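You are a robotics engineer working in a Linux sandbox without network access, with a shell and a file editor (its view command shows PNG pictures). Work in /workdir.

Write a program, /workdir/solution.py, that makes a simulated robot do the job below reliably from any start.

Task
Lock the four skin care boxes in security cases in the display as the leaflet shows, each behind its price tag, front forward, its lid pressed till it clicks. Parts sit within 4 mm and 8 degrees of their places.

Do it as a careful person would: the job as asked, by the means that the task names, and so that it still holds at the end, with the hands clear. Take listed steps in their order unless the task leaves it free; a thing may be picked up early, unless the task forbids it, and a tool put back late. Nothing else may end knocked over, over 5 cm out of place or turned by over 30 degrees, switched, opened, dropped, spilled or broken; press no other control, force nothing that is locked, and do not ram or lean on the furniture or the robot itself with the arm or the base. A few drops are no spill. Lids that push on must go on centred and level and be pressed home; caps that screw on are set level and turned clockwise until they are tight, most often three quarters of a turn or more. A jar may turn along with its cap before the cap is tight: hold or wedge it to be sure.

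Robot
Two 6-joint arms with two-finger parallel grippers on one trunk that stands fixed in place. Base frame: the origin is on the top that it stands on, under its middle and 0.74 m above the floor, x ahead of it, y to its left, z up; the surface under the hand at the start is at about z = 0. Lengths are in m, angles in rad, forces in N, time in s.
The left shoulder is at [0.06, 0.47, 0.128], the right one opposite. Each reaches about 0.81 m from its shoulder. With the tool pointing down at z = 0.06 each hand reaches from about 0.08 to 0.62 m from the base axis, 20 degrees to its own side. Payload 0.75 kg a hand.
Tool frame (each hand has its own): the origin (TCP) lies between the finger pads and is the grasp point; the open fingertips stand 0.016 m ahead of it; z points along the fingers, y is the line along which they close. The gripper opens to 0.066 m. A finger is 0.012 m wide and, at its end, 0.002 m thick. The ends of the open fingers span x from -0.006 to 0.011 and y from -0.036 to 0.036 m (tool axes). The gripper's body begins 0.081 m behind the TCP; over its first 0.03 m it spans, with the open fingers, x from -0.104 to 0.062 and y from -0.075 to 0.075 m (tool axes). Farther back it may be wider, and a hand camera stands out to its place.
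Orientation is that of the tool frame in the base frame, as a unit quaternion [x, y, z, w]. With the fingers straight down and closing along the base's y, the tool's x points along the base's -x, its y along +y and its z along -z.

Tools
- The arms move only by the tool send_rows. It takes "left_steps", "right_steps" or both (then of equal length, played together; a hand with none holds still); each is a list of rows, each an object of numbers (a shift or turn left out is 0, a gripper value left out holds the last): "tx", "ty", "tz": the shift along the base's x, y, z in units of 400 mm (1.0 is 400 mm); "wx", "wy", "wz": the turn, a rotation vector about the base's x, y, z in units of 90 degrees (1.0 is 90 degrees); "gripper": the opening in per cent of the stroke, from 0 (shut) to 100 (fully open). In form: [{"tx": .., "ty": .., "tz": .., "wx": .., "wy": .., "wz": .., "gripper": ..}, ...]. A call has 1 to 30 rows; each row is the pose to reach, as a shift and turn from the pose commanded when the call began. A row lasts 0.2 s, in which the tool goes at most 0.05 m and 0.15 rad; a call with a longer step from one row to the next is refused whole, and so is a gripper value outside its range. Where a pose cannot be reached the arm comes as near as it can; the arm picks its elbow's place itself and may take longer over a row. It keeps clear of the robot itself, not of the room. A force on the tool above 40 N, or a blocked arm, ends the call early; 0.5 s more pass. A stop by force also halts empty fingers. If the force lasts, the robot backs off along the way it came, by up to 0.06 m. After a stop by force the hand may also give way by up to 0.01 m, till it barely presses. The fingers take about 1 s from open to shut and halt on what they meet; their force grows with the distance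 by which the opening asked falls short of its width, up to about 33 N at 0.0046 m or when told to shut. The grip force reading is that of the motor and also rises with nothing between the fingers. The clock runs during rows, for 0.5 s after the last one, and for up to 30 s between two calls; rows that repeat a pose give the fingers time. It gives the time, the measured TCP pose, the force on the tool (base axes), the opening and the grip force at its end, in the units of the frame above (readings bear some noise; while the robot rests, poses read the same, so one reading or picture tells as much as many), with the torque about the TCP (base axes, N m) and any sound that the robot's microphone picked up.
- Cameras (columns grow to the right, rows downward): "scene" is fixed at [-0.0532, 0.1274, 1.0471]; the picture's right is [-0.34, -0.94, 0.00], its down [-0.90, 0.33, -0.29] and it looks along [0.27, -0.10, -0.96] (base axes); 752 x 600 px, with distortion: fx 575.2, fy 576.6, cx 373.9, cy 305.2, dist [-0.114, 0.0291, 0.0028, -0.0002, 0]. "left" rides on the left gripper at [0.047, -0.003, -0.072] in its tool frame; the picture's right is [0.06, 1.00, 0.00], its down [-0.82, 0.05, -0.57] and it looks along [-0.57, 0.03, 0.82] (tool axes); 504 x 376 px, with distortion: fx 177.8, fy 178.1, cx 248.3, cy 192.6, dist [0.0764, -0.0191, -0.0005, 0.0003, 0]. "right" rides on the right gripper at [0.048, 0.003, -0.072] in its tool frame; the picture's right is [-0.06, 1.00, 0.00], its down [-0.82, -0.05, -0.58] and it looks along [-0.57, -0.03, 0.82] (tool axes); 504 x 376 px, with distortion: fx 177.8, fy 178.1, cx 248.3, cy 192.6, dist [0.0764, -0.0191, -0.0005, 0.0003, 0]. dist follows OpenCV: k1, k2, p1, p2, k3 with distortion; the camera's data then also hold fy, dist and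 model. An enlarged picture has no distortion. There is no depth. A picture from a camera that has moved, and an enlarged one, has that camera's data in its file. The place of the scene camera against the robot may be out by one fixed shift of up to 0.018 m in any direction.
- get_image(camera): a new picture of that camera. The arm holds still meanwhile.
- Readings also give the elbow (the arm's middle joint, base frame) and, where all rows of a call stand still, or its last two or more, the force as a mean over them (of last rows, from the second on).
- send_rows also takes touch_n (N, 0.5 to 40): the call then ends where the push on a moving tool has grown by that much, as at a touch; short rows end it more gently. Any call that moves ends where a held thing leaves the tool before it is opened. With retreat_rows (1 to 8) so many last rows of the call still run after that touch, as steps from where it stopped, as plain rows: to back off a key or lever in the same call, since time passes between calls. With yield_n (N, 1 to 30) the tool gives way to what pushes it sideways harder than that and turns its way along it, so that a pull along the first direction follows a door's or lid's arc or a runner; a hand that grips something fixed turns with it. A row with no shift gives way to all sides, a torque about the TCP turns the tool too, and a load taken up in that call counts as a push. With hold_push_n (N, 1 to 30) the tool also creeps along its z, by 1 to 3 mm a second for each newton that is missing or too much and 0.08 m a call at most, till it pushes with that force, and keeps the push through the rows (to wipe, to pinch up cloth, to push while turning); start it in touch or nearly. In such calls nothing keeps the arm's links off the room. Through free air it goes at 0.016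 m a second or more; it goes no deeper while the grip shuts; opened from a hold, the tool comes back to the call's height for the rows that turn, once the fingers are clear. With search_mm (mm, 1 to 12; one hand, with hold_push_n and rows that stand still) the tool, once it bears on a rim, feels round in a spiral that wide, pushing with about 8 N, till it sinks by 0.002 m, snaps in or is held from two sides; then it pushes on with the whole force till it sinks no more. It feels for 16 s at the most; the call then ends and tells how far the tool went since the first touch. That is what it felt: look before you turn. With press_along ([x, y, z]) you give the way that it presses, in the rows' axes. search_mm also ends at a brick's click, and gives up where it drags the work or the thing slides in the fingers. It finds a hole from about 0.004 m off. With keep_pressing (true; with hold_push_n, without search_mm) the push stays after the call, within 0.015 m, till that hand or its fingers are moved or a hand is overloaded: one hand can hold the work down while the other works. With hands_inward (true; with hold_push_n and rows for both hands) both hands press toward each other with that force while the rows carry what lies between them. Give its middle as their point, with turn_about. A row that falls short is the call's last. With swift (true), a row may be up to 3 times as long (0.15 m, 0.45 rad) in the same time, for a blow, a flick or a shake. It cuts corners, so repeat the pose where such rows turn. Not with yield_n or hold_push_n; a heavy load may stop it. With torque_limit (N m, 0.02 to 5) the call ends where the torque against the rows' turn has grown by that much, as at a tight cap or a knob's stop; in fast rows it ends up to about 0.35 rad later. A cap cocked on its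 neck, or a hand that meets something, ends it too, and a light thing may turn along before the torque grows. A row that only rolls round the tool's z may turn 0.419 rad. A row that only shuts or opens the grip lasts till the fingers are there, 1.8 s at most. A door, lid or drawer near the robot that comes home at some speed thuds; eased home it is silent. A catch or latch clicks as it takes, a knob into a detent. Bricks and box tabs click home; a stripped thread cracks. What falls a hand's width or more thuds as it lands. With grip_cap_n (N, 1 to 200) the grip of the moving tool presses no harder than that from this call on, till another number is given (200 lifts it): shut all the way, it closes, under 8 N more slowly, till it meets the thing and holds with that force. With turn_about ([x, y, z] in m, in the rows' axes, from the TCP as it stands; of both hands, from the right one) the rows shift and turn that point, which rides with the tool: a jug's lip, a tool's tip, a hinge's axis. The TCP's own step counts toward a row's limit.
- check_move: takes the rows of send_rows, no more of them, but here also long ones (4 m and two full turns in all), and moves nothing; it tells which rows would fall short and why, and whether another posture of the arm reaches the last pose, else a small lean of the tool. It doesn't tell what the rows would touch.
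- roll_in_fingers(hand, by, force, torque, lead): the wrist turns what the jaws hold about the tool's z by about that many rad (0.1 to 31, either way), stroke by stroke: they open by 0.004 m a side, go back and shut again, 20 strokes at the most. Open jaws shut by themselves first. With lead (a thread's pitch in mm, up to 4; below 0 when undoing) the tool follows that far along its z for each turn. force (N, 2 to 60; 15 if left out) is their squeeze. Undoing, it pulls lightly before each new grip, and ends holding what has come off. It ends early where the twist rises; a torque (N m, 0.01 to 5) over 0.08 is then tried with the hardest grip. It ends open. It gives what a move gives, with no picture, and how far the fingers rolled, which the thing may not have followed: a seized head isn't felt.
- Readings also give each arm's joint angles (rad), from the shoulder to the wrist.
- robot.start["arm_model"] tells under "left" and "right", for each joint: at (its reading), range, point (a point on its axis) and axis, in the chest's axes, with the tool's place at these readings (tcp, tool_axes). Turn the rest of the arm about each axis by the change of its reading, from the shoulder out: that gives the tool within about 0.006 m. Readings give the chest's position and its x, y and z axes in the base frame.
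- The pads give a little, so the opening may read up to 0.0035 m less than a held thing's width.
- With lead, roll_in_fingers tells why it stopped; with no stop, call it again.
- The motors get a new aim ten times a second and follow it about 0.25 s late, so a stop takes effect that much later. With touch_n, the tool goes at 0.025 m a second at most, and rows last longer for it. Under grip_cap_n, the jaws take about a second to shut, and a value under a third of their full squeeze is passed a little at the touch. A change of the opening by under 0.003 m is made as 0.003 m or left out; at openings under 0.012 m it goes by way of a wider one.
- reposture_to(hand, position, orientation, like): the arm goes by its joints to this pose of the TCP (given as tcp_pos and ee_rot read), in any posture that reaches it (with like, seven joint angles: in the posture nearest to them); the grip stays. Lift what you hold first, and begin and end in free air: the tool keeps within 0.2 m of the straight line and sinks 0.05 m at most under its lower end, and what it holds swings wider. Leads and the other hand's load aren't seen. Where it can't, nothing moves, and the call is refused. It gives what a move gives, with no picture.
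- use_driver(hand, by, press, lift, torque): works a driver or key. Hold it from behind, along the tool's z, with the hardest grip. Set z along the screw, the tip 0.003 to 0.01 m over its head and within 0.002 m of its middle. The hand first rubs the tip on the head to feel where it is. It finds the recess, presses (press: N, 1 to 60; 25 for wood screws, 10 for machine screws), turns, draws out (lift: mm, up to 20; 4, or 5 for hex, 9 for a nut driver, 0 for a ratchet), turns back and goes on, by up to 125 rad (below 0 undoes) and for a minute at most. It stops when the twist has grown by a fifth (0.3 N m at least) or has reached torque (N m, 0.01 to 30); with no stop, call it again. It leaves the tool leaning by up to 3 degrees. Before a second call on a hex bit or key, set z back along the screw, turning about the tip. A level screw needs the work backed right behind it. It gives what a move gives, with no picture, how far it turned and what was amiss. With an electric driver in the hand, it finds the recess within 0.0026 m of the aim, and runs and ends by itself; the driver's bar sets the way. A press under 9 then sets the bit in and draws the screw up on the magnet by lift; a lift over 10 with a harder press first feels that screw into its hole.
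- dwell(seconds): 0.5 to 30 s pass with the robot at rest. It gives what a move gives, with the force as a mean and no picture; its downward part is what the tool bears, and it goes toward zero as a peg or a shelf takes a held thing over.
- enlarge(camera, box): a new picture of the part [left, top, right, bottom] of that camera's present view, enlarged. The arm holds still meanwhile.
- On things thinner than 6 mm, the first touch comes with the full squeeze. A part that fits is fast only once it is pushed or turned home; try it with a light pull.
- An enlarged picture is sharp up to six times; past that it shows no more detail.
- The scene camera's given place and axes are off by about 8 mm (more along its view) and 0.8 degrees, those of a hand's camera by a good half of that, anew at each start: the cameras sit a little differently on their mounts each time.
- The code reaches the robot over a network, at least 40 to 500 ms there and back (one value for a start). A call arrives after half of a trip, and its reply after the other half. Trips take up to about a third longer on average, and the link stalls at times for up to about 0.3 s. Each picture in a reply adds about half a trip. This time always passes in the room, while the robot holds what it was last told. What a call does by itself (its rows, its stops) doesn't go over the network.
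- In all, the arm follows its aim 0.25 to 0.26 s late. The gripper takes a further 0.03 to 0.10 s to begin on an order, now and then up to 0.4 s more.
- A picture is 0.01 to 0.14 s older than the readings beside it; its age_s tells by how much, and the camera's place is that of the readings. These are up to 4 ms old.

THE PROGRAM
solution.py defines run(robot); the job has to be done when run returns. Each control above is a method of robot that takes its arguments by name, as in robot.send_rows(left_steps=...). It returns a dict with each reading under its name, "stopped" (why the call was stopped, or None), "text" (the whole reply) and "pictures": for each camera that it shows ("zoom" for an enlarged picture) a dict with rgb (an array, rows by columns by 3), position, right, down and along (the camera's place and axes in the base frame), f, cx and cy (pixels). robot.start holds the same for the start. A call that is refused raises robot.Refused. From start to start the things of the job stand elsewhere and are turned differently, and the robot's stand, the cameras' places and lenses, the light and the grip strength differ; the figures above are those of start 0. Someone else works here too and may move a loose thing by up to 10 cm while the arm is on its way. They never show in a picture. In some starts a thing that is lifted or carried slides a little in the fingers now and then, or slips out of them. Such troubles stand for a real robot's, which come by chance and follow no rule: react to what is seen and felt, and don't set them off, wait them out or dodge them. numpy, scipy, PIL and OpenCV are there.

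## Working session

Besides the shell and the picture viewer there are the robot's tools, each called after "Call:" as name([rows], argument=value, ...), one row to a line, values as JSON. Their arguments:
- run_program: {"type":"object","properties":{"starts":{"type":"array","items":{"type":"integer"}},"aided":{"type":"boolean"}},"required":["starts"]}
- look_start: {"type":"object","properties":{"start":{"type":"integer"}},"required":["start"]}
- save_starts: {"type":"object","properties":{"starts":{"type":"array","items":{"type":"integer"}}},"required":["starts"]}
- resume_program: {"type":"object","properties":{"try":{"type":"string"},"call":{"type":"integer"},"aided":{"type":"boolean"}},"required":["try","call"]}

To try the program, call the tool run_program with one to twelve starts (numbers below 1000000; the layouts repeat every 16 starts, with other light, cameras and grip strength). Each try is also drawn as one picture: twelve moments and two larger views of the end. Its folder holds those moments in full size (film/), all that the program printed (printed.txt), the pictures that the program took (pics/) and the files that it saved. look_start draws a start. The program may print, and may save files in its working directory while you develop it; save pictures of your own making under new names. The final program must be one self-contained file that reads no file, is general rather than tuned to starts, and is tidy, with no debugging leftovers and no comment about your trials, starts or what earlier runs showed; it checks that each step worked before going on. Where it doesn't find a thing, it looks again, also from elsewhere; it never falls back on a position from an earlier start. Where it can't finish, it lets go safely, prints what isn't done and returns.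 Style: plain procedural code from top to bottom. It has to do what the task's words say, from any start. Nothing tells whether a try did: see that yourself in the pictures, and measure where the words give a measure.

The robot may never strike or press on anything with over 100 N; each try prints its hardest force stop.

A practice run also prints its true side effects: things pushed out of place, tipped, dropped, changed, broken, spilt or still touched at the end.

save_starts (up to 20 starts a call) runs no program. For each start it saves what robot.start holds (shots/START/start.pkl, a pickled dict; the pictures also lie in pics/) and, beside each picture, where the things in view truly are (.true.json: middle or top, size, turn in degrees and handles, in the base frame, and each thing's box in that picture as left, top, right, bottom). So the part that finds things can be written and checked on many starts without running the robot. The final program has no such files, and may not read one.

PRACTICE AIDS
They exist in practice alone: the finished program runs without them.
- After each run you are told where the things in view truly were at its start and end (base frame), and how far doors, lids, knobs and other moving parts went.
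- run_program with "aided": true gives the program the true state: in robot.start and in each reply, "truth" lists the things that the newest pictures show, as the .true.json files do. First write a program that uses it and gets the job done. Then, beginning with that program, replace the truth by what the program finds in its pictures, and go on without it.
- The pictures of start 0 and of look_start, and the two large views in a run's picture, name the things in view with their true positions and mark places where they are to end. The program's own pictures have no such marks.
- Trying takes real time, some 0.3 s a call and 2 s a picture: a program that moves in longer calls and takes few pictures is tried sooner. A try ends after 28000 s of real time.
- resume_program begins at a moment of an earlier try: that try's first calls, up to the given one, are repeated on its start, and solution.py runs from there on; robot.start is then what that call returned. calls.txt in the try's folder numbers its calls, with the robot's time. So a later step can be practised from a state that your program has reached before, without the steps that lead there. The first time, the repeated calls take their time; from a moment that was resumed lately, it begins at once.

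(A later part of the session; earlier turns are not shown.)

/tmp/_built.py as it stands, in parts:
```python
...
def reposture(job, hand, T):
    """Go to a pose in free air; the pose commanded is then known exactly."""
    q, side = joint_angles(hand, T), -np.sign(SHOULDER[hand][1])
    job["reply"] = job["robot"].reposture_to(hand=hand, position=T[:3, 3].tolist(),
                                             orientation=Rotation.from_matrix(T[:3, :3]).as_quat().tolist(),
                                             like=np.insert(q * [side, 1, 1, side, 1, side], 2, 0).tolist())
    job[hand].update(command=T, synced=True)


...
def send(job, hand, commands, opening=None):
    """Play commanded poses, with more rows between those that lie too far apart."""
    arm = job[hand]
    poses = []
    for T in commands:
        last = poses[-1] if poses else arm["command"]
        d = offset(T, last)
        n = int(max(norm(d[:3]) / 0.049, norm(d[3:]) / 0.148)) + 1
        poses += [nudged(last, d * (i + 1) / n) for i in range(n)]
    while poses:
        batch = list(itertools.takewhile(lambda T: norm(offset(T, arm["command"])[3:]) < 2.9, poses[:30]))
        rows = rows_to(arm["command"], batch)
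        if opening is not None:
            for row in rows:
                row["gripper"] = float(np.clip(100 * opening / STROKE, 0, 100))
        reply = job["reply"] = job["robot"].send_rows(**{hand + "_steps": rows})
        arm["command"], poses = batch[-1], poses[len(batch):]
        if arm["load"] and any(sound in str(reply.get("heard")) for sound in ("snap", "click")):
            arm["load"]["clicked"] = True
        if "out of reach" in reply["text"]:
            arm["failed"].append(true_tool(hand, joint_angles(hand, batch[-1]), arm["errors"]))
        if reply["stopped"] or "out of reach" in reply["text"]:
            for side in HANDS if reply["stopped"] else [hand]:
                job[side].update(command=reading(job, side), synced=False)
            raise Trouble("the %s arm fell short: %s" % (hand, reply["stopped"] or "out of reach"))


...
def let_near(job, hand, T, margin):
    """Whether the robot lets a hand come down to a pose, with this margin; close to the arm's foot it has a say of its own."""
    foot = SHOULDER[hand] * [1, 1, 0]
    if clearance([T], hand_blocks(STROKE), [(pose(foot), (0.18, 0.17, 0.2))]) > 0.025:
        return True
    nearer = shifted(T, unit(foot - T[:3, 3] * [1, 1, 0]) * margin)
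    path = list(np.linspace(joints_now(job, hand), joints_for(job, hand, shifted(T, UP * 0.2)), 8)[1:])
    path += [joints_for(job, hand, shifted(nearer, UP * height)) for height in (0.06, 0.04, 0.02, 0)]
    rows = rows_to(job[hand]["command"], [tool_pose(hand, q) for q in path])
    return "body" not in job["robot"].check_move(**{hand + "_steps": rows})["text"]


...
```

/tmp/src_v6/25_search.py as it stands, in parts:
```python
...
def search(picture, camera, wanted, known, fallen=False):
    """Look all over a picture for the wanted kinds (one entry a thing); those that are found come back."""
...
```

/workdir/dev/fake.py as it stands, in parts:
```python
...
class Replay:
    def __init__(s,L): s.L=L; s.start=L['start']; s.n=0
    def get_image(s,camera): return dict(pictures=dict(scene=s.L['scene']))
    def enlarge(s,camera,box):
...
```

```bash
cd /workdir; python - <<'E'
import glob,json,re
seen={}
for f in glob.glob('runs/*/pics/000_scene.json')+glob.glob('shots/*/pics/*scene.json'):
    m=re.search(r'start(\d+)|shots/(\d+)',f); s=int(m.group(1) or m.group(2))
    d=json.load(open(f)); seen[s]=d
for s in sorted(seen,key=lambda s:(s%16,s)):
    d=seen[s]; print(s%16,s,d['position'],d['along'],d['f'])
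E
```

```text
0 0 [-0.0532, 0.1274, 1.0471] [0.2725, -0.0986, -0.9571] 575.2
0 32 [-0.2791, -0.0494, 1.3476] [0.3821, 0.0583, -0.9223] 731.6
0 112 [-0.1253, 0.3277, 1.3532] [0.2602, -0.2277, -0.9383] 696.1
1 1 [-0.2974, 0.4296, 0.8088] [0.5378, -0.4579, -0.7079] 642.6
1 17 [-0.0361, -0.1822, 1.0585] [0.2493, 0.0904, -0.9642] 579.5
1 33 [-0.0224, -0.2601, 1.0535] [0.2913, 0.182, -0.9392] 577.7
1 113 [-0.3892, 0.4531, 0.7038] [0.6354, -0.4803, -0.6046] 628.6
2 2 [-0.0435, 0.1999, 1.0387] [0.2808, -0.1296, -0.951] 548.3
2 18 [0.079, 0.1204, 1.0894] [0.1534, -0.0438, -0.9872] 591.4
2 34 [0.1862, 0.6937, 0.7796] [0.0796, -0.6649, -0.7427] 603.2
2 114 [0.0059, 0.0661, 1.0782] [0.209, -0.019, -0.9777] 616.5
3 3 [-0.0908, 0.1217, 1.0263] [0.3476, -0.041, -0.9367] 652.7
3 19 [-0.0415, 0.2369, 1.0263] [0.2755, -0.1566, -0.9484] 514.2
3 35 [-0.2026, 0.1822, 1.3539] [0.344, -0.0685, -0.9364] 731.6
3 115 [-0.2195, -1.2547, 1.0877] [0.2726, 0.7641, -0.5846] 731.6
4 4 [-0.192, 0.0548, 1.3605] [0.3081, -0.0877, -0.9473] 731.6
4 20 [0.013, -0.3184, 1.3602] [0.1771, 0.2751, -0.945] 731.6
4 36 [0.0734, -0.1209, 1.0546] [0.1797, 0.1652, -0.9697] 556.7
4 100 [-0.0064, -0.1654, 1.0266] [0.2826, 0.2103, -0.9359] 586.4
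4 116 [-0.2805, 0.3131, 0.8736] [0.5357, -0.2937, -0.7917] 569.6
5 5 [-0.2243, -0.1316, 1.3333] [0.3451, 0.1946, -0.9182] 731.6
5 21 [-0.0553, 0.0929, 1.0362] [0.3107, 0.0009, -0.9505] 624.9
5 37 [-0.1999, 0.0078, 1.3565] [0.3498, 0.0977, -0.9317] 731.6
5 101 [-0.0346, 0.0383, 1.0437] [0.3045, 0.1021, -0.947] 602.1
5 117 [-0.097, -0.0068, 1.3884] [0.2668, 0.106, -0.9579] 731.6
6 6 [0.0816, -0.0867, 1.0658] [0.1606, 0.1562, -0.9746] 669.2
6 22 [0.0822, 0.0916, 1.0684] [0.1728, -0.0483, -0.9838] 639.9
6 38 [0.0929, 0.0049, 1.0738] [0.1841, 0.0245, -0.9826] 624.7
6 102 [-0.0743, 0.0111, 1.0245] [0.3723, 0.0315, -0.9276] 635.5
6 118 [-0.0894, 0.001, 1.0182] [0.3906, 0.0416, -0.9196] 635.7
7 7 [-0.0375, -0.1039, 1.0286] [0.3024, 0.2144, -0.9288] 573.1
7 23 [-0.1842, -0.1081, 1.3512] [0.3404, 0.1593, -0.9267] 731.6
7 39 [0.1654, 0.413, 1.0279] [0.1324, -0.3355, -0.9327] 530.6
7 103 [-0.0099, 0.1296, 1.0534] [0.2819, -0.0315, -0.9589] 621.7
7 119 [-0.0054, 0.1636, 1.0518] [0.2405, -0.0456, -0.9696] 619.4
8 8 [-0.0457, -0.2386, 1.3518] [0.2545, 0.2382, -0.9373] 731.6
8 24 [-0.0239, 0.2068, 1.0215] [0.285, -0.1165, -0.9514] 542.5
8 40 [-0.0572, -0.7472, 1.073] [0.2191, 0.6113, -0.7605] 731.6
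8 104 [0.1391, -0.2747, 0.9992] [0.1025, 0.3922, -0.9141] 545.9
8 120 [0.0326, 0.1986, 1.0378] [0.2485, -0.062, -0.9667] 521.0
9 9 [-0.0672, 0.1573, 1.0373] [0.2573, -0.1345, -0.9569] 542.5
9 25 [-0.1538, -0.0965, 1.0235] [0.3888, 0.0736, -0.9184] 630.9
9 41 [0.0139, -0.0912, 1.0767] [0.2598, 0.0965, -0.9608] 615.9
9 105 [-0.1283, -0.1345, 1.0301] [0.3927, 0.1149, -0.9125] 663.2
9 121 [-0.1412, -0.1992, 1.389] [0.2972, 0.1617, -0.941] 731.6
10 10 [-0.1151, -0.1403, 0.9927] [0.3321, 0.183, -0.9253] 544.4
10 42 [-0.1071, 0.105, 1.0095] [0.3247, -0.0751, -0.9428] 619.0
10 106 [-0.5407, -0.8047, 1.3792] [0.4395, 0.4949, -0.7496] 731.6
10 122 [-0.1218, -0.0791, 1.0005] [0.3511, 0.1303, -0.9272] 542.1
11 11 [-0.1331, 0.0769, 1.041] [0.3349, -0.0455, -0.9412] 627.0
11 43 [-0.1665, 0.1433, 1.3937] [0.2738, -0.0816, -0.9583] 731.6
11 107 [-0.2855, -0.072, 1.3589] [0.3662, 0.1023, -0.9249] 731.6
11 123 [-0.2303, 0.0463, 1.3809] [0.3452, 0.0051, -0.9385] 731.6
12 12 [-0.1718, -0.1151, 1.3904] [0.3141, 0.0827, -0.9458] 731.6
12 44 [0.0872, -0.3632, 1.0206] [0.0944, 0.3293, -0.9395] 535.4
12 108 [-0.1579, -0.0095, 1.029] [0.3348, -0.0218, -0.942] 589.7
13 13 [-0.1676, -0.3337, 1.3306] [0.3565, 0.2355, -0.9041] 731.6
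13 45 [-0.0829, -0.0602, 1.0216] [0.3489, 0.0554, -0.9355] 618.1
13 109 [-0.1171, -0.2768, 1.3584] [0.299, 0.227, -0.9269] 731.6
14 14 [0.024, -0.2604, 1.0608] [0.0819, 0.192, -0.978] 539.1
14 46 [-0.1852, -0.2223, 1.0111] [0.3695, 0.1284, -0.9203] 598.8
14 110 [-0.1126, -0.099, 1.0473] [0.2813, 0.0354, -0.959] 605.0
15 15 [0.0185, -0.2151, 1.0634] [0.224, 0.2784, -0.934] 567.8
15 47 [-0.1118, -0.0321, 1.0515] [0.3967, 0.1274, -0.9091] 583.1
15 111 [-0.2422, -0.0302, 1.3768] [0.3996, 0.0853, -0.9127] 731.6
```

View /workdir/runs/024_start113/film.png

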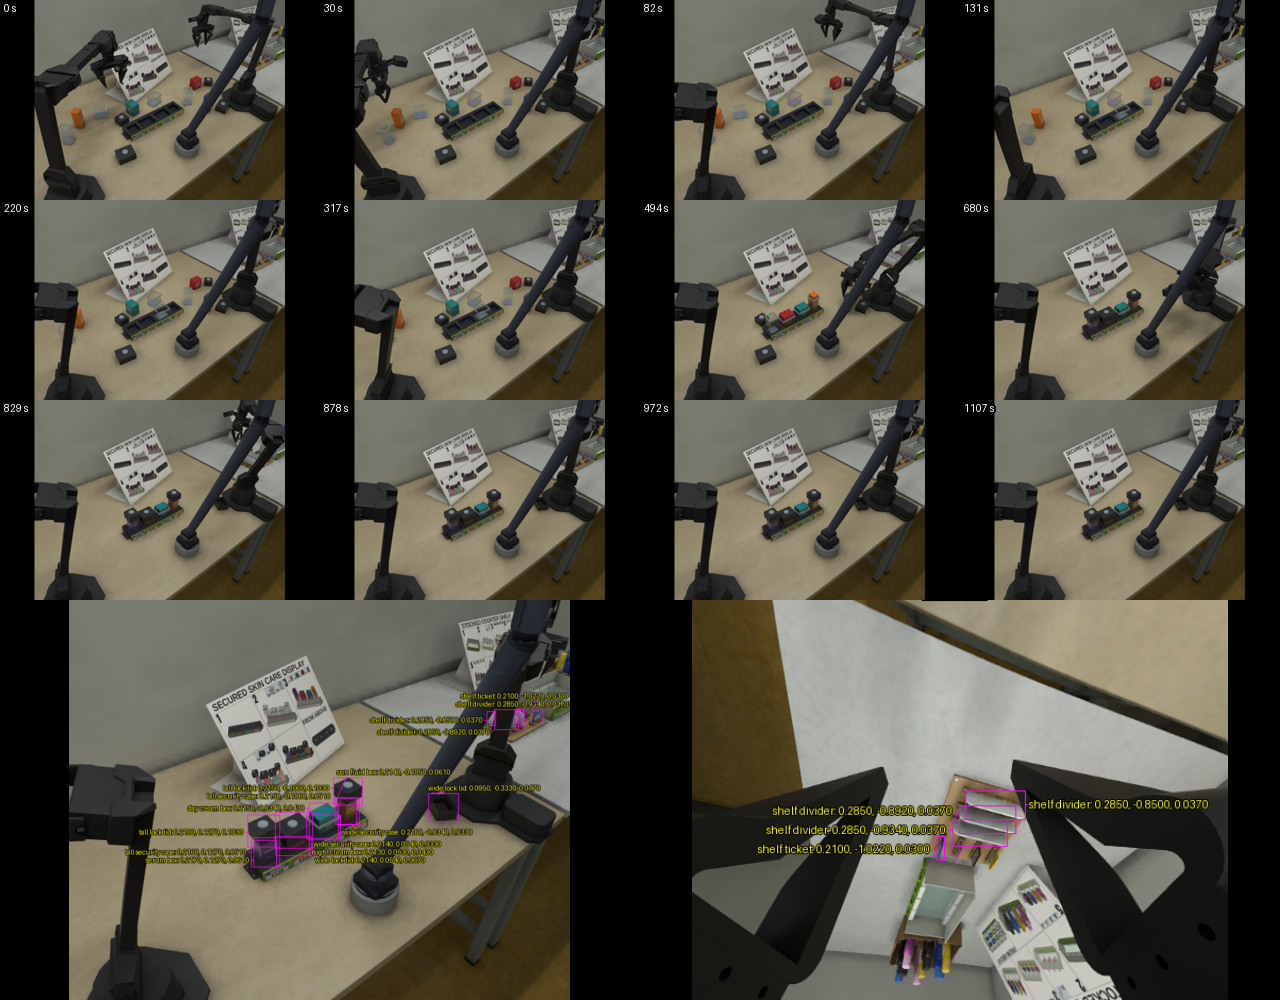

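Call:
save_starts(starts=[200,201,202,203,204,205,206,207,208,209,210,211,212,213,214,215,216,217,218,219])

```text
shots/200: start.pkl, pics/000_scene.true.json, pics/000_right.true.json, pics/000_left.true.json
shots/201: start.pkl, pics/000_scene.true.json, pics/000_right.true.json, pics/000_left.true.json
shots/202: start.pkl, pics/000_scene.true.json, pics/000_right.true.json, pics/000_left.true.json
shots/203: start.pkl, pics/000_scene.true.json, pics/000_right.true.json, pics/000_left.true.json
shots/204: start.pkl, pics/000_scene.true.json, pics/000_right.true.json, pics/000_left.true.json
shots/205: start.pkl, pics/000_scene.true.json, pics/000_right.true.json, pics/000_left.true.json
shots/206: start.pkl, pics/000_scene.true.json, pics/000_right.true.json, pics/000_left.true.json
shots/207: start.pkl, pics/000_scene.true.json, pics/000_right.true.json, pics/000_left.true.json
shots/208: start.pkl, pics/000_scene.true.json, pics/000_right.true.json, pics/000_left.true.json
shots/209: start.pkl, pics/000_scene.true.json, pics/000_right.true.json, pics/000_left.true.json
shots/210: start.pkl, pics/000_scene.true.json, pics/000_right.true.json, pics/000_left.true.json
shots/211: start.pkl, pics/000_scene.true.json, pics/000_right.true.json, pics/000_left.true.json
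shots/212: start.pkl, pics/000_scene.true.json, pics/000_right.true.json, pics/000_left.true.json
shots/213: start.pkl, pics/000_scene.true.json, pics/000_right.true.json, pics/000_left.true.json
shots/214: start.pkl, pics/000_scene.true.json, pics/000_right.true.json, pics/000_left.true.json
shots/215: start.pkl, pics/000_scene.true.json, pics/000_right.true.json, pics/000_left.true.json
shots/216: start.pkl, pics/000_scene.true.json, pics/000_right.true.json, pics/000_left.true.json
shots/217: start.pkl, pics/000_scene.true.json, pics/000_right.true.json, pics/000_left.true.json
shots/218: start.pkl, pics/000_scene.true.json, pics/000_right.true.json, pics/000_left.true.json
shots/219: start.pkl, pics/000_scene.true.json, pics/000_right.true.json, pics/000_left.true.json
```

```bash
cd /workdir; awk '{print $1,$2,$4}' runs/024_start113/calls.txt | awk 'BEGIN{p=""} {if($3!=p){printf "%s %s(%s) ",n>1?"x"n:"",$3,$2; n=0} n++; p=$3}' | sed 's/send_rows/S/g; s/get_image/I/g; s/enlarge/E/g; s/check_move/C/g; s/reposture_to/R/g' | sed 's/  */ /g' | cut -c1-6000; cat dev/lib.py; cat dev/fake.py | head -80
```

```text
import glob, pickle, json, sys, time
_src=''.join(open(f).read() for f in sorted(glob.glob('/workdir/src/*.py')))
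open('/tmp/_built.py','w').write(_src)
exec(compile(_src,'/tmp/_built.py','exec'))
np.set_printoptions(precision=3,suppress=True,linewidth=170)
def kind_of(n):
    n=n.replace('security ','').replace('lock ','').replace(' box','')
    return n if n in SIZE else None
def true_things(truth,sd=(0.3,0.3,0.05),rd=(0.02,0.02,0.3)):
    out=[]
    for t in truth:
        k=kind_of(t['name'])
        if k: out.append(dict(kind=k,pose=pose(t['centre'],rot_z(t['yaw']*DEG)),cov=spread(np.array(sd),np.array(rd))))
    return out
def draw(picture,camera,things,scale=1,gain=1.3,others=()):
    im=np.clip(picture['rgb']*gain,0,255).astype(np.uint8)[:,:,::-1].copy()
    im[picture['free']==0]=im[picture['free']==0]//2+np.array([60,0,0],np.uint8)
    im=cv2.resize(im,None,fx=scale,fy=scale,interpolation=cv2.INTER_CUBIC)
    for t in things:
        e=visible_edges(picture,camera,t,list(things)+list(others))
        if len(e['uv'])==0: continue
        d,tr=edge_points(picture,e,2)
        for u,dd,w in zip(e['uv'],d,tr):
            c=(0,255,0) if w>0.3 and abs(dd)<1.2 else (0,0,255)
            cv2.circle(im,tuple(np.rint(((u+0.5)*scale-0.5)*16).astype(int)),16,c,-1,cv2.LINE_AA,4)
    return im
def back(picture,camera,uv,z):
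    d=camera[:3,:3]@np.r_[(np.array(uv)-picture['centre'])/picture['f'],1]
    return camera[:3,3]+d*(z-camera[2,3])/d[2]
def fmt(d): return '['+' '.join('%5.1f'%v for v in d[:3]/MM)+' |'+' '.join('%5.2f'%v for v in d[3:]/DEG)+']'
def grid(ims,cols,path):
    h=max(i.shape[0] for i in ims); w=max(i.shape[1] for i in ims)
    c=np.zeros(((len(ims)+cols-1)//cols*h,cols*w,3),np.uint8)
    for k,i in enumerate(ims): c[k//cols*h:k//cols*h+i.shape[0],k%cols*w:k%cols*w+i.shape[1]]=i
    cv2.imwrite(path,c)
from PIL import Image
def load_pic(path):
    j=json.load(open(path.replace('.png','.json'))); j['rgb']=np.array(Image.open(path).convert('RGB')); return j
from lib import *
class Replay:
    def __init__(s,L): s.L=L; s.start=L['start']; s.n=0
    def get_image(s,camera): return dict(pictures=dict(scene=s.L['scene']))
    def enlarge(s,camera,box):
        P=prepare(s.L['scene']); c=(np.array(box[:2])+box[2:])/2; s.n+=1
        z=min(s.L['zooms'],key=lambda z:norm(project(P,P['given'],np.array(z['position'])+np.array(z['along'])+np.array(z['right'])*(376-z['cx'])/z['f']+np.array(z['down'])*(300-z['cy'])/z['f'])[0]-c))
        return dict(pictures=dict(zoom=z))
def new_job(robot):
    job=dict(robot=robot,reply=robot.start)
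    for h in HANDS: job[h]=dict(errors=np.zeros(26),doubt=np.diag(ERROR_SIZE**2),looked_at=np.zeros(6),load=None,failed=[])
    return jobawk: cmd. line:1: BEGIN{p=""} {if($3!=p){printf "%s %s(%s) ",n>1?"x"n:"",$3,$2; n=0} n++; p=$3}
awk: cmd. line:1:                                               ^ syntax error
```

Call:
save_starts(starts=[220,221,222,223,224,225,226,227,228,229,230,231,232,233,234,235,236,237,238,239])

```text
shots/220: start.pkl, pics/000_scene.true.json, pics/000_right.true.json, pics/000_left.true.json
shots/221: start.pkl, pics/000_scene.true.json, pics/000_right.true.json, pics/000_left.true.json
shots/222: start.pkl, pics/000_scene.true.json, pics/000_right.true.json, pics/000_left.true.json
shots/223: start.pkl, pics/000_scene.true.json, pics/000_right.true.json, pics/000_left.true.json
shots/224: start.pkl, pics/000_scene.true.json, pics/000_right.true.json, pics/000_left.true.json
shots/225: start.pkl, pics/000_scene.true.json, pics/000_right.true.json, pics/000_left.true.json
shots/226: start.pkl, pics/000_scene.true.json, pics/000_right.true.json, pics/000_left.true.json
shots/227: start.pkl, pics/000_scene.true.json, pics/000_right.true.json, pics/000_left.true.json
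shots/228: start.pkl, pics/000_scene.true.json, pics/000_right.true.json, pics/000_left.true.json
shots/229: start.pkl, pics/000_scene.true.json, pics/000_right.true.json, pics/000_left.true.json
shots/230: start.pkl, pics/000_scene.true.json, pics/000_right.true.json, pics/000_left.true.json
shots/231: start.pkl, pics/000_scene.true.json, pics/000_right.true.json, pics/000_left.true.json
shots/232: start.pkl, pics/000_scene.true.json, pics/000_right.true.json, pics/000_left.true.json
shots/233: start.pkl, pics/000_scene.true.json, pics/000_right.true.json, pics/000_left.true.json
shots/234: start.pkl, pics/000_scene.true.json, pics/000_right.true.json, pics/000_left.true.json
shots/235: start.pkl, pics/000_scene.true.json, pics/000_right.true.json, pics/000_left.true.json
shots/236: start.pkl, pics/000_scene.true.json, pics/000_right.true.json, pics/000_left.true.json
shots/237: start.pkl, pics/000_scene.true.json, pics/000_right.true.json, pics/000_left.true.json
shots/238: start.pkl, pics/000_scene.true.json, pics/000_right.true.json, pics/000_left.true.json
shots/239: start.pkl, pics/000_scene.true.json, pics/000_right.true.json, pics/000_left.true.json
```

Call:
save_starts(starts=[240,241,242,243,244,245,246,247,248,249,250,251,252,253,254,255,256,257,258,259])

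```text
shots/240: start.pkl, pics/000_scene.true.json, pics/000_right.true.json, pics/000_left.true.json
shots/241: start.pkl, pics/000_scene.true.json, pics/000_right.true.json, pics/000_left.true.json
shots/242: start.pkl, pics/000_scene.true.json, pics/000_right.true.json, pics/000_left.true.json
shots/243: start.pkl, pics/000_scene.true.json, pics/000_right.true.json, pics/000_left.true.json
shots/244: start.pkl, pics/000_scene.true.json, pics/000_right.true.json, pics/000_left.true.json
shots/245: start.pkl, pics/000_scene.true.json, pics/000_right.true.json, pics/000_left.true.json
shots/246: start.pkl, pics/000_scene.true.json, pics/000_right.true.json, pics/000_left.true.json
shots/247: start.pkl, pics/000_scene.true.json, pics/000_right.true.json, pics/000_left.true.json
shots/248: start.pkl, pics/000_scene.true.json, pics/000_right.true.json, pics/000_left.true.json
shots/249: start.pkl, pics/000_scene.true.json, pics/000_right.true.json, pics/000_left.true.json
shots/250: start.pkl, pics/000_scene.true.json, pics/000_right.true.json, pics/000_left.true.json
shots/251: start.pkl, pics/000_scene.true.json, pics/000_right.true.json, pics/000_left.true.json
shots/252: start.pkl, pics/000_scene.true.json, pics/000_right.true.json, pics/000_left.true.json
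shots/253: start.pkl, pics/000_scene.true.json, pics/000_right.true.json, pics/000_left.true.json
shots/254: start.pkl, pics/000_scene.true.json, pics/000_right.true.json, pics/000_left.true.json
shots/255: start.pkl, pics/000_scene.true.json, pics/000_right.true.json, pics/000_left.true.json
shots/256: start.pkl, pics/000_scene.true.json, pics/000_right.true.json, pics/000_left.true.json
shots/257: start.pkl, pics/000_scene.true.json, pics/000_right.true.json, pics/000_left.true.json
shots/258: start.pkl, pics/000_scene.true.json, pics/000_right.true.json, pics/000_left.true.json
shots/259: start.pkl, pics/000_scene.true.json, pics/000_right.true.json, pics/000_left.true.json
```

Call:
save_starts(starts=[260,261,262,263,264,265,266,267,268,269,270,271,272,273,274,275,276,277,278,279])

```text
shots/260: start.pkl, pics/000_scene.true.json, pics/000_right.true.json, pics/000_left.true.json
shots/261: start.pkl, pics/000_scene.true.json, pics/000_right.true.json, pics/000_left.true.json
shots/262: start.pkl, pics/000_scene.true.json, pics/000_right.true.json, pics/000_left.true.json
shots/263: start.pkl, pics/000_scene.true.json, pics/000_right.true.json, pics/000_left.true.json
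shots/264: start.pkl, pics/000_scene.true.json, pics/000_right.true.json, pics/000_left.true.json
shots/265: start.pkl, pics/000_scene.true.json, pics/000_right.true.json, pics/000_left.true.json
shots/266: start.pkl, pics/000_scene.true.json, pics/000_right.true.json, pics/000_left.true.json
shots/267: start.pkl, pics/000_scene.true.json, pics/000_right.true.json, pics/000_left.true.json
shots/268: start.pkl, pics/000_scene.true.json, pics/000_right.true.json, pics/000_left.true.json
shots/269: start.pkl, pics/000_scene.true.json, pics/000_right.true.json, pics/000_left.true.json
shots/270: start.pkl, pics/000_scene.true.json, pics/000_right.true.json, pics/000_left.true.json
shots/271: start.pkl, pics/000_scene.true.json, pics/000_right.true.json, pics/000_left.true.json
shots/272: start.pkl, pics/000_scene.true.json, pics/000_right.true.json, pics/000_left.true.json
shots/273: start.pkl, pics/000_scene.true.json, pics/000_right.true.json, pics/000_left.true.json
shots/274: start.pkl, pics/000_scene.true.json, pics/000_right.true.json, pics/000_left.true.json
shots/275: start.pkl, pics/000_scene.true.json, pics/000_right.true.json, pics/000_left.true.json
shots/276: start.pkl, pics/000_scene.true.json, pics/000_right.true.json, pics/000_left.true.json
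shots/277: start.pkl, pics/000_scene.true.json, pics/000_right.true.json, pics/000_left.true.json
shots/278: start.pkl, pics/000_scene.true.json, pics/000_right.true.json, pics/000_left.true.json
shots/279: start.pkl, pics/000_scene.true.json, pics/000_right.true.json, pics/000_left.true.json
```

Call:
save_starts(starts=[280,281,282,283,284,285,286,287,288,289,290,291,292,293,294,295,296,297,298,299])

```text
shots/280: start.pkl, pics/000_scene.true.json, pics/000_right.true.json, pics/000_left.true.json
shots/281: start.pkl, pics/000_scene.true.json, pics/000_right.true.json, pics/000_left.true.json
shots/282: start.pkl, pics/000_scene.true.json, pics/000_right.true.json, pics/000_left.true.json
shots/283: start.pkl, pics/000_scene.true.json, pics/000_right.true.json, pics/000_left.true.json
shots/284: start.pkl, pics/000_scene.true.json, pics/000_right.true.json, pics/000_left.true.json
shots/285: start.pkl, pics/000_scene.true.json, pics/000_right.true.json, pics/000_left.true.json
shots/286: start.pkl, pics/000_scene.true.json, pics/000_right.true.json, pics/000_left.true.json
shots/287: start.pkl, pics/000_scene.true.json, pics/000_right.true.json, pics/000_left.true.json
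shots/288: start.pkl, pics/000_scene.true.json, pics/000_right.true.json, pics/000_left.true.json
shots/289: start.pkl, pics/000_scene.true.json, pics/000_right.true.json, pics/000_left.true.json
shots/290: start.pkl, pics/000_scene.true.json, pics/000_right.true.json, pics/000_left.true.json
shots/291: start.pkl, pics/000_scene.true.json, pics/000_right.true.json, pics/000_left.true.json
shots/292: start.pkl, pics/000_scene.true.json, pics/000_right.true.json, pics/000_left.true.json
shots/293: start.pkl, pics/000_scene.true.json, pics/000_right.true.json, pics/000_left.true.json
shots/294: start.pkl, pics/000_scene.true.json, pics/000_right.true.json, pics/000_left.true.json
shots/295: start.pkl, pics/000_scene.true.json, pics/000_right.true.json, pics/000_left.true.json
shots/296: start.pkl, pics/000_scene.true.json, pics/000_right.true.json, pics/000_left.true.json
shots/297: start.pkl, pics/000_scene.true.json, pics/000_right.true.json, pics/000_left.true.json
shots/298: start.pkl, pics/000_scene.true.json, pics/000_right.true.json, pics/000_left.true.json
shots/299: start.pkl, pics/000_scene.true.json, pics/000_right.true.json, pics/000_left.true.json
```

Call:
save_starts(starts=[300,301,302,303,304,305,306,307,308,309,310,311,312,313,314,315,316,317,318,319])

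```text
shots/300: start.pkl, pics/000_scene.true.json, pics/000_right.true.json, pics/000_left.true.json
shots/301: start.pkl, pics/000_scene.true.json, pics/000_right.true.json, pics/000_left.true.json
shots/302: start.pkl, pics/000_scene.true.json, pics/000_right.true.json, pics/000_left.true.json
shots/303: start.pkl, pics/000_scene.true.json, pics/000_right.true.json, pics/000_left.true.json
shots/304: start.pkl, pics/000_scene.true.json, pics/000_right.true.json, pics/000_left.true.json
shots/305: start.pkl, pics/000_scene.true.json, pics/000_right.true.json, pics/000_left.true.json
shots/306: start.pkl, pics/000_scene.true.json, pics/000_right.true.json, pics/000_left.true.json
shots/307: start.pkl, pics/000_scene.true.json, pics/000_right.true.json, pics/000_left.true.json
shots/308: start.pkl, pics/000_scene.true.json, pics/000_right.true.json, pics/000_left.true.json
shots/309: start.pkl, pics/000_scene.true.json, pics/000_right.true.json, pics/000_left.true.json
shots/310: start.pkl, pics/000_scene.true.json, pics/000_right.true.json, pics/000_left.true.json
shots/311: start.pkl, pics/000_scene.true.json, pics/000_right.true.json, pics/000_left.true.json
shots/312: start.pkl, pics/000_scene.true.json, pics/000_right.true.json, pics/000_left.true.json
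shots/313: start.pkl, pics/000_scene.true.json, pics/000_right.true.json, pics/000_left.true.json
shots/314: start.pkl, pics/000_scene.true.json, pics/000_right.true.json, pics/000_left.true.json
shots/315: start.pkl, pics/000_scene.true.json, pics/000_right.true.json, pics/000_left.true.json
shots/316: start.pkl, pics/000_scene.true.json, pics/000_right.true.json, pics/000_left.true.json
shots/317: start.pkl, pics/000_scene.true.json, pics/000_right.true.json, pics/000_left.true.json
shots/318: start.pkl, pics/000_scene.true.json, pics/000_right.true.json, pics/000_left.true.json
shots/319: start.pkl, pics/000_scene.true.json, pics/000_right.true.json, pics/000_left.true.json
```

Call:
save_starts(starts=[320,321,322,323,324,325,326,327,328,329,330,331,332,333,334,335,336,337,338,339])

```text
shots/320: start.pkl, pics/000_scene.true.json, pics/000_right.true.json, pics/000_left.true.json
shots/321: start.pkl, pics/000_scene.true.json, pics/000_right.true.json, pics/000_left.true.json
shots/322: start.pkl, pics/000_scene.true.json, pics/000_right.true.json, pics/000_left.true.json
shots/323: start.pkl, pics/000_scene.true.json, pics/000_right.true.json, pics/000_left.true.json
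shots/324: start.pkl, pics/000_scene.true.json, pics/000_right.true.json, pics/000_left.true.json
shots/325: start.pkl, pics/000_scene.true.json, pics/000_right.true.json, pics/000_left.true.json
shots/326: start.pkl, pics/000_scene.true.json, pics/000_right.true.json, pics/000_left.true.json
shots/327: start.pkl, pics/000_scene.true.json, pics/000_right.true.json, pics/000_left.true.json
shots/328: start.pkl, pics/000_scene.true.json, pics/000_right.true.json, pics/000_left.true.json
shots/329: start.pkl, pics/000_scene.true.json, pics/000_right.true.json, pics/000_left.true.json
shots/330: start.pkl, pics/000_scene.true.json, pics/000_right.true.json, pics/000_left.true.json
shots/331: start.pkl, pics/000_scene.true.json, pics/000_right.true.json, pics/000_left.true.json
shots/332: start.pkl, pics/000_scene.true.json, pics/000_right.true.json, pics/000_left.true.json
shots/333: start.pkl, pics/000_scene.true.json, pics/000_right.true.json, pics/000_left.true.json
shots/334: start.pkl, pics/000_scene.true.json, pics/000_right.true.json, pics/000_left.true.json
shots/335: start.pkl, pics/000_scene.true.json, pics/000_right.true.json, pics/000_left.true.json
shots/336: start.pkl, pics/000_scene.true.json, pics/000_right.true.json, pics/000_left.true.json
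shots/337: start.pkl, pics/000_scene.true.json, pics/000_right.true.json, pics/000_left.true.json
shots/338: start.pkl, pics/000_scene.true.json, pics/000_right.true.json, pics/000_left.true.json
shots/339: start.pkl, pics/000_scene.true.json, pics/000_right.true.json, pics/000_left.true.json
```

Call:
save_starts(starts=[340,341,342,343,344,345,346,347,348,349,350,351,352,353,354,355,356,357,358,359])

```text
shots/340: start.pkl, pics/000_scene.true.json, pics/000_right.true.json, pics/000_left.true.json
shots/341: start.pkl, pics/000_scene.true.json, pics/000_right.true.json, pics/000_left.true.json
shots/342: start.pkl, pics/000_scene.true.json, pics/000_right.true.json, pics/000_left.true.json
shots/343: start.pkl, pics/000_scene.true.json, pics/000_right.true.json, pics/000_left.true.json
shots/344: start.pkl, pics/000_scene.true.json, pics/000_right.true.json, pics/000_left.true.json
shots/345: start.pkl, pics/000_scene.true.json, pics/000_right.true.json, pics/000_left.true.json
shots/346: start.pkl, pics/000_scene.true.json, pics/000_right.true.json, pics/000_left.true.json
shots/347: start.pkl, pics/000_scene.true.json, pics/000_right.true.json, pics/000_left.true.json
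shots/348: start.pkl, pics/000_scene.true.json, pics/000_right.true.json, pics/000_left.true.json
shots/349: start.pkl, pics/000_scene.true.json, pics/000_right.true.json, pics/000_left.true.json
shots/350: start.pkl, pics/000_scene.true.json, pics/000_right.true.json, pics/000_left.true.json
shots/351: start.pkl, pics/000_scene.true.json, pics/000_right.true.json, pics/000_left.true.json
shots/352: start.pkl, pics/000_scene.true.json, pics/000_right.true.json, pics/000_left.true.json
shots/353: start.pkl, pics/000_scene.true.json, pics/000_right.true.json, pics/000_left.true.json
shots/354: start.pkl, pics/000_scene.true.json, pics/000_right.true.json, pics/000_left.true.json
shots/355: start.pkl, pics/000_scene.true.json, pics/000_right.true.json, pics/000_left.true.json
shots/356: start.pkl, pics/000_scene.true.json, pics/000_right.true.json, pics/000_left.true.json
shots/357: start.pkl, pics/000_scene.true.json, pics/000_right.true.json, pics/000_left.true.json
shots/358: start.pkl, pics/000_scene.true.json, pics/000_right.true.json, pics/000_left.true.json
shots/359: start.pkl, pics/000_scene.true.json, pics/000_right.true.json, pics/000_left.true.json
```

```bash
cd /workdir; cat > dev/c1.py <<'E'
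import glob,json,re,numpy as np
seen={}
for f in glob.glob('/workdir/runs/*/pics/000_scene.json')+glob.glob('/workdir/shots/*/pics/000_scene.json'):
    m=re.search(r'start(\d+)|shots/(\d+)',f); s=int(m.group(1) or m.group(2))
    d=json.load(open(f)); seen[s]=d
print(len(seen))
for s in sorted(seen,key=lambda s:-seen[s]['along'][2])[:45]:
    d=seen[s]; print(s,s%16,d['position'],d['along'],d['f'])
E
python dev/c1.py
```

```text
225
223 15 [0.0553, -0.8748, 0.3613] [0.2342, 0.9163, -0.3248] 731.6
299 11 [-0.4231, -0.6002, 0.5109] [0.6273, 0.6655, -0.4045] 728.2
330 10 [-0.3908, -0.564, 0.4717] [0.6346, 0.6581, -0.4052] 651.0
356 4 [-1.4206, 0.9487, 1.2185] [0.7632, -0.4193, -0.4917] 731.6
279 7 [-0.9575, -0.6473, 1.0377] [0.7174, 0.4232, -0.5534] 731.6
218 10 [-1.1627, -1.1221, 1.3587] [0.6308, 0.5346, -0.5624] 731.6
282 10 [-0.4652, -1.1689, 1.0729] [0.4073, 0.7171, -0.5656] 731.6
209 1 [-0.3973, 0.4744, 0.6731] [0.6473, -0.5002, -0.5752] 630.4
298 10 [-0.372, -0.4668, 0.6439] [0.6086, 0.5447, -0.577] 614.2
115 3 [-0.2195, -1.2547, 1.0877] [0.2726, 0.7641, -0.5846] 731.6
250 10 [-0.3151, -0.5156, 0.6548] [0.5652, 0.5762, -0.5904] 598.8
202 10 [-0.1978, -0.6059, 0.653] [0.4914, 0.637, -0.594] 630.2
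207 15 [-0.3203, -0.5471, 0.6698] [0.5217, 0.6119, -0.5944] 672.7
240 0 [-0.3423, 0.5219, 0.6686] [0.6102, -0.5212, -0.5967] 731.6
346 10 [-0.2081, -0.5965, 0.6571] [0.4901, 0.6347, -0.5974] 630.2
288 0 [-0.3274, 0.5158, 0.6916] [0.6039, -0.5228, -0.6016] 691.3
113 1 [-0.3892, 0.4531, 0.7038] [0.6354, -0.4803, -0.6046] 628.6
235 11 [-0.8957, -1.3551, 1.4849] [0.5014, 0.6161, -0.6075] 731.6
315 11 [-0.8386, -1.3837, 1.5015] [0.4749, 0.6288, -0.6157] 731.6
244 4 [-0.3314, 0.5013, 0.7155] [0.6198, -0.4699, -0.6285] 591.9
211 3 [-0.2856, 1.2368, 1.2152] [0.3189, -0.697, -0.6422] 731.6
264 8 [-0.0399, -1.1993, 1.1895] [0.193, 0.7331, -0.6522] 731.6
260 4 [-0.6003, 0.5219, 0.9848] [0.6541, -0.3761, -0.6563] 731.6
274 2 [-0.4903, -0.6549, 1.0057] [0.5428, 0.5081, -0.6687] 731.6
215 7 [-0.349, -0.2831, 0.7493] [0.6332, 0.3841, -0.672] 549.4
285 13 [-0.4999, 0.9355, 1.2683] [0.4628, -0.55, -0.6952] 731.6
359 7 [0.0519, 1.0215, 0.9861] [0.1782, -0.6841, -0.7073] 731.6
1 1 [-0.2974, 0.4296, 0.8088] [0.5378, -0.4579, -0.7079] 642.6
347 11 [-0.232, 0.5441, 0.7875] [0.47, -0.5221, -0.7117] 632.8
278 6 [-0.076, -0.8539, 1.0232] [0.2474, 0.6481, -0.7203] 724.4
336 0 [-0.4245, -1.0116, 1.352] [0.3959, 0.5609, -0.7271] 731.6
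227 3 [-0.0826, -0.525, 0.8029] [0.3406, 0.5927, -0.7299] 560.2
331 11 [-0.4148, -0.9838, 1.3911] [0.3626, 0.5766, -0.7322] 731.6
221 13 [-0.495, -0.9318, 1.375] [0.4206, 0.532, -0.7349] 731.6
34 2 [0.1862, 0.6937, 0.7796] [0.0796, -0.6649, -0.7427] 603.2
311 7 [-0.2516, -0.3202, 0.8219] [0.5162, 0.4253, -0.7434] 588.2
106 10 [-0.5407, -0.8047, 1.3792] [0.4395, 0.4949, -0.7496] 731.6
40 8 [-0.0572, -0.7472, 1.073] [0.2191, 0.6113, -0.7605] 731.6
259 3 [-0.0472, -0.5066, 0.836] [0.3049, 0.5716, -0.7618] 544.9
327 7 [-0.0821, 1.1639, 1.3868] [0.2132, -0.6025, -0.7691] 731.6
313 9 [-0.2778, 0.3827, 0.8425] [0.5122, -0.3656, -0.7771] 647.5
263 7 [-0.1866, 1.0294, 1.4632] [0.2769, -0.5554, -0.7841] 731.6
116 4 [-0.2805, 0.3131, 0.8736] [0.5357, -0.2937, -0.7917] 569.6
224 0 [-0.3437, -0.9124, 1.4686] [0.3097, 0.5249, -0.7928] 731.6
325 5 [-0.1547, -0.6313, 1.1548] [0.3169, 0.505, -0.8028] 723.3
```

```bash
cd /workdir; cat dev/cat.py; python dev/cat.py view/odd1.png 3 0.8 $(for s in 223 299 330 356 279 218 282 209 298; do echo shots/$s/pics/000_scene.png; done)
```

```text
import sys, cv2, numpy as np
# cat.py out cols scale files...
out,cols,sc=sys.argv[1],int(sys.argv[2]),float(sys.argv[3])
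ims=[cv2.imread(f) for f in sys.argv[4:]]
ims=[cv2.resize(i,None,fx=sc,fy=sc,interpolation=cv2.INTER_AREA if sc<1 else cv2.INTER_CUBIC) for i in ims]
h=max(i.shape[0] for i in ims); w=max(i.shape[1] for i in ims)
rows=(len(ims)+cols-1)//cols
c=np.zeros((rows*h,cols*w,3),np.uint8)
for k,i in enumerate(ims):
    y,x=(k//cols)*h,(k%cols)*w
    c[y:y+i.shape[0],x:x+i.shape[1]]=i
    cv2.putText(c,sys.argv[4+k].split('/')[-1][:-4],(x+4,y+14),0,0.45,(0,255,255),1)
cv2.imwrite(out,c)
```

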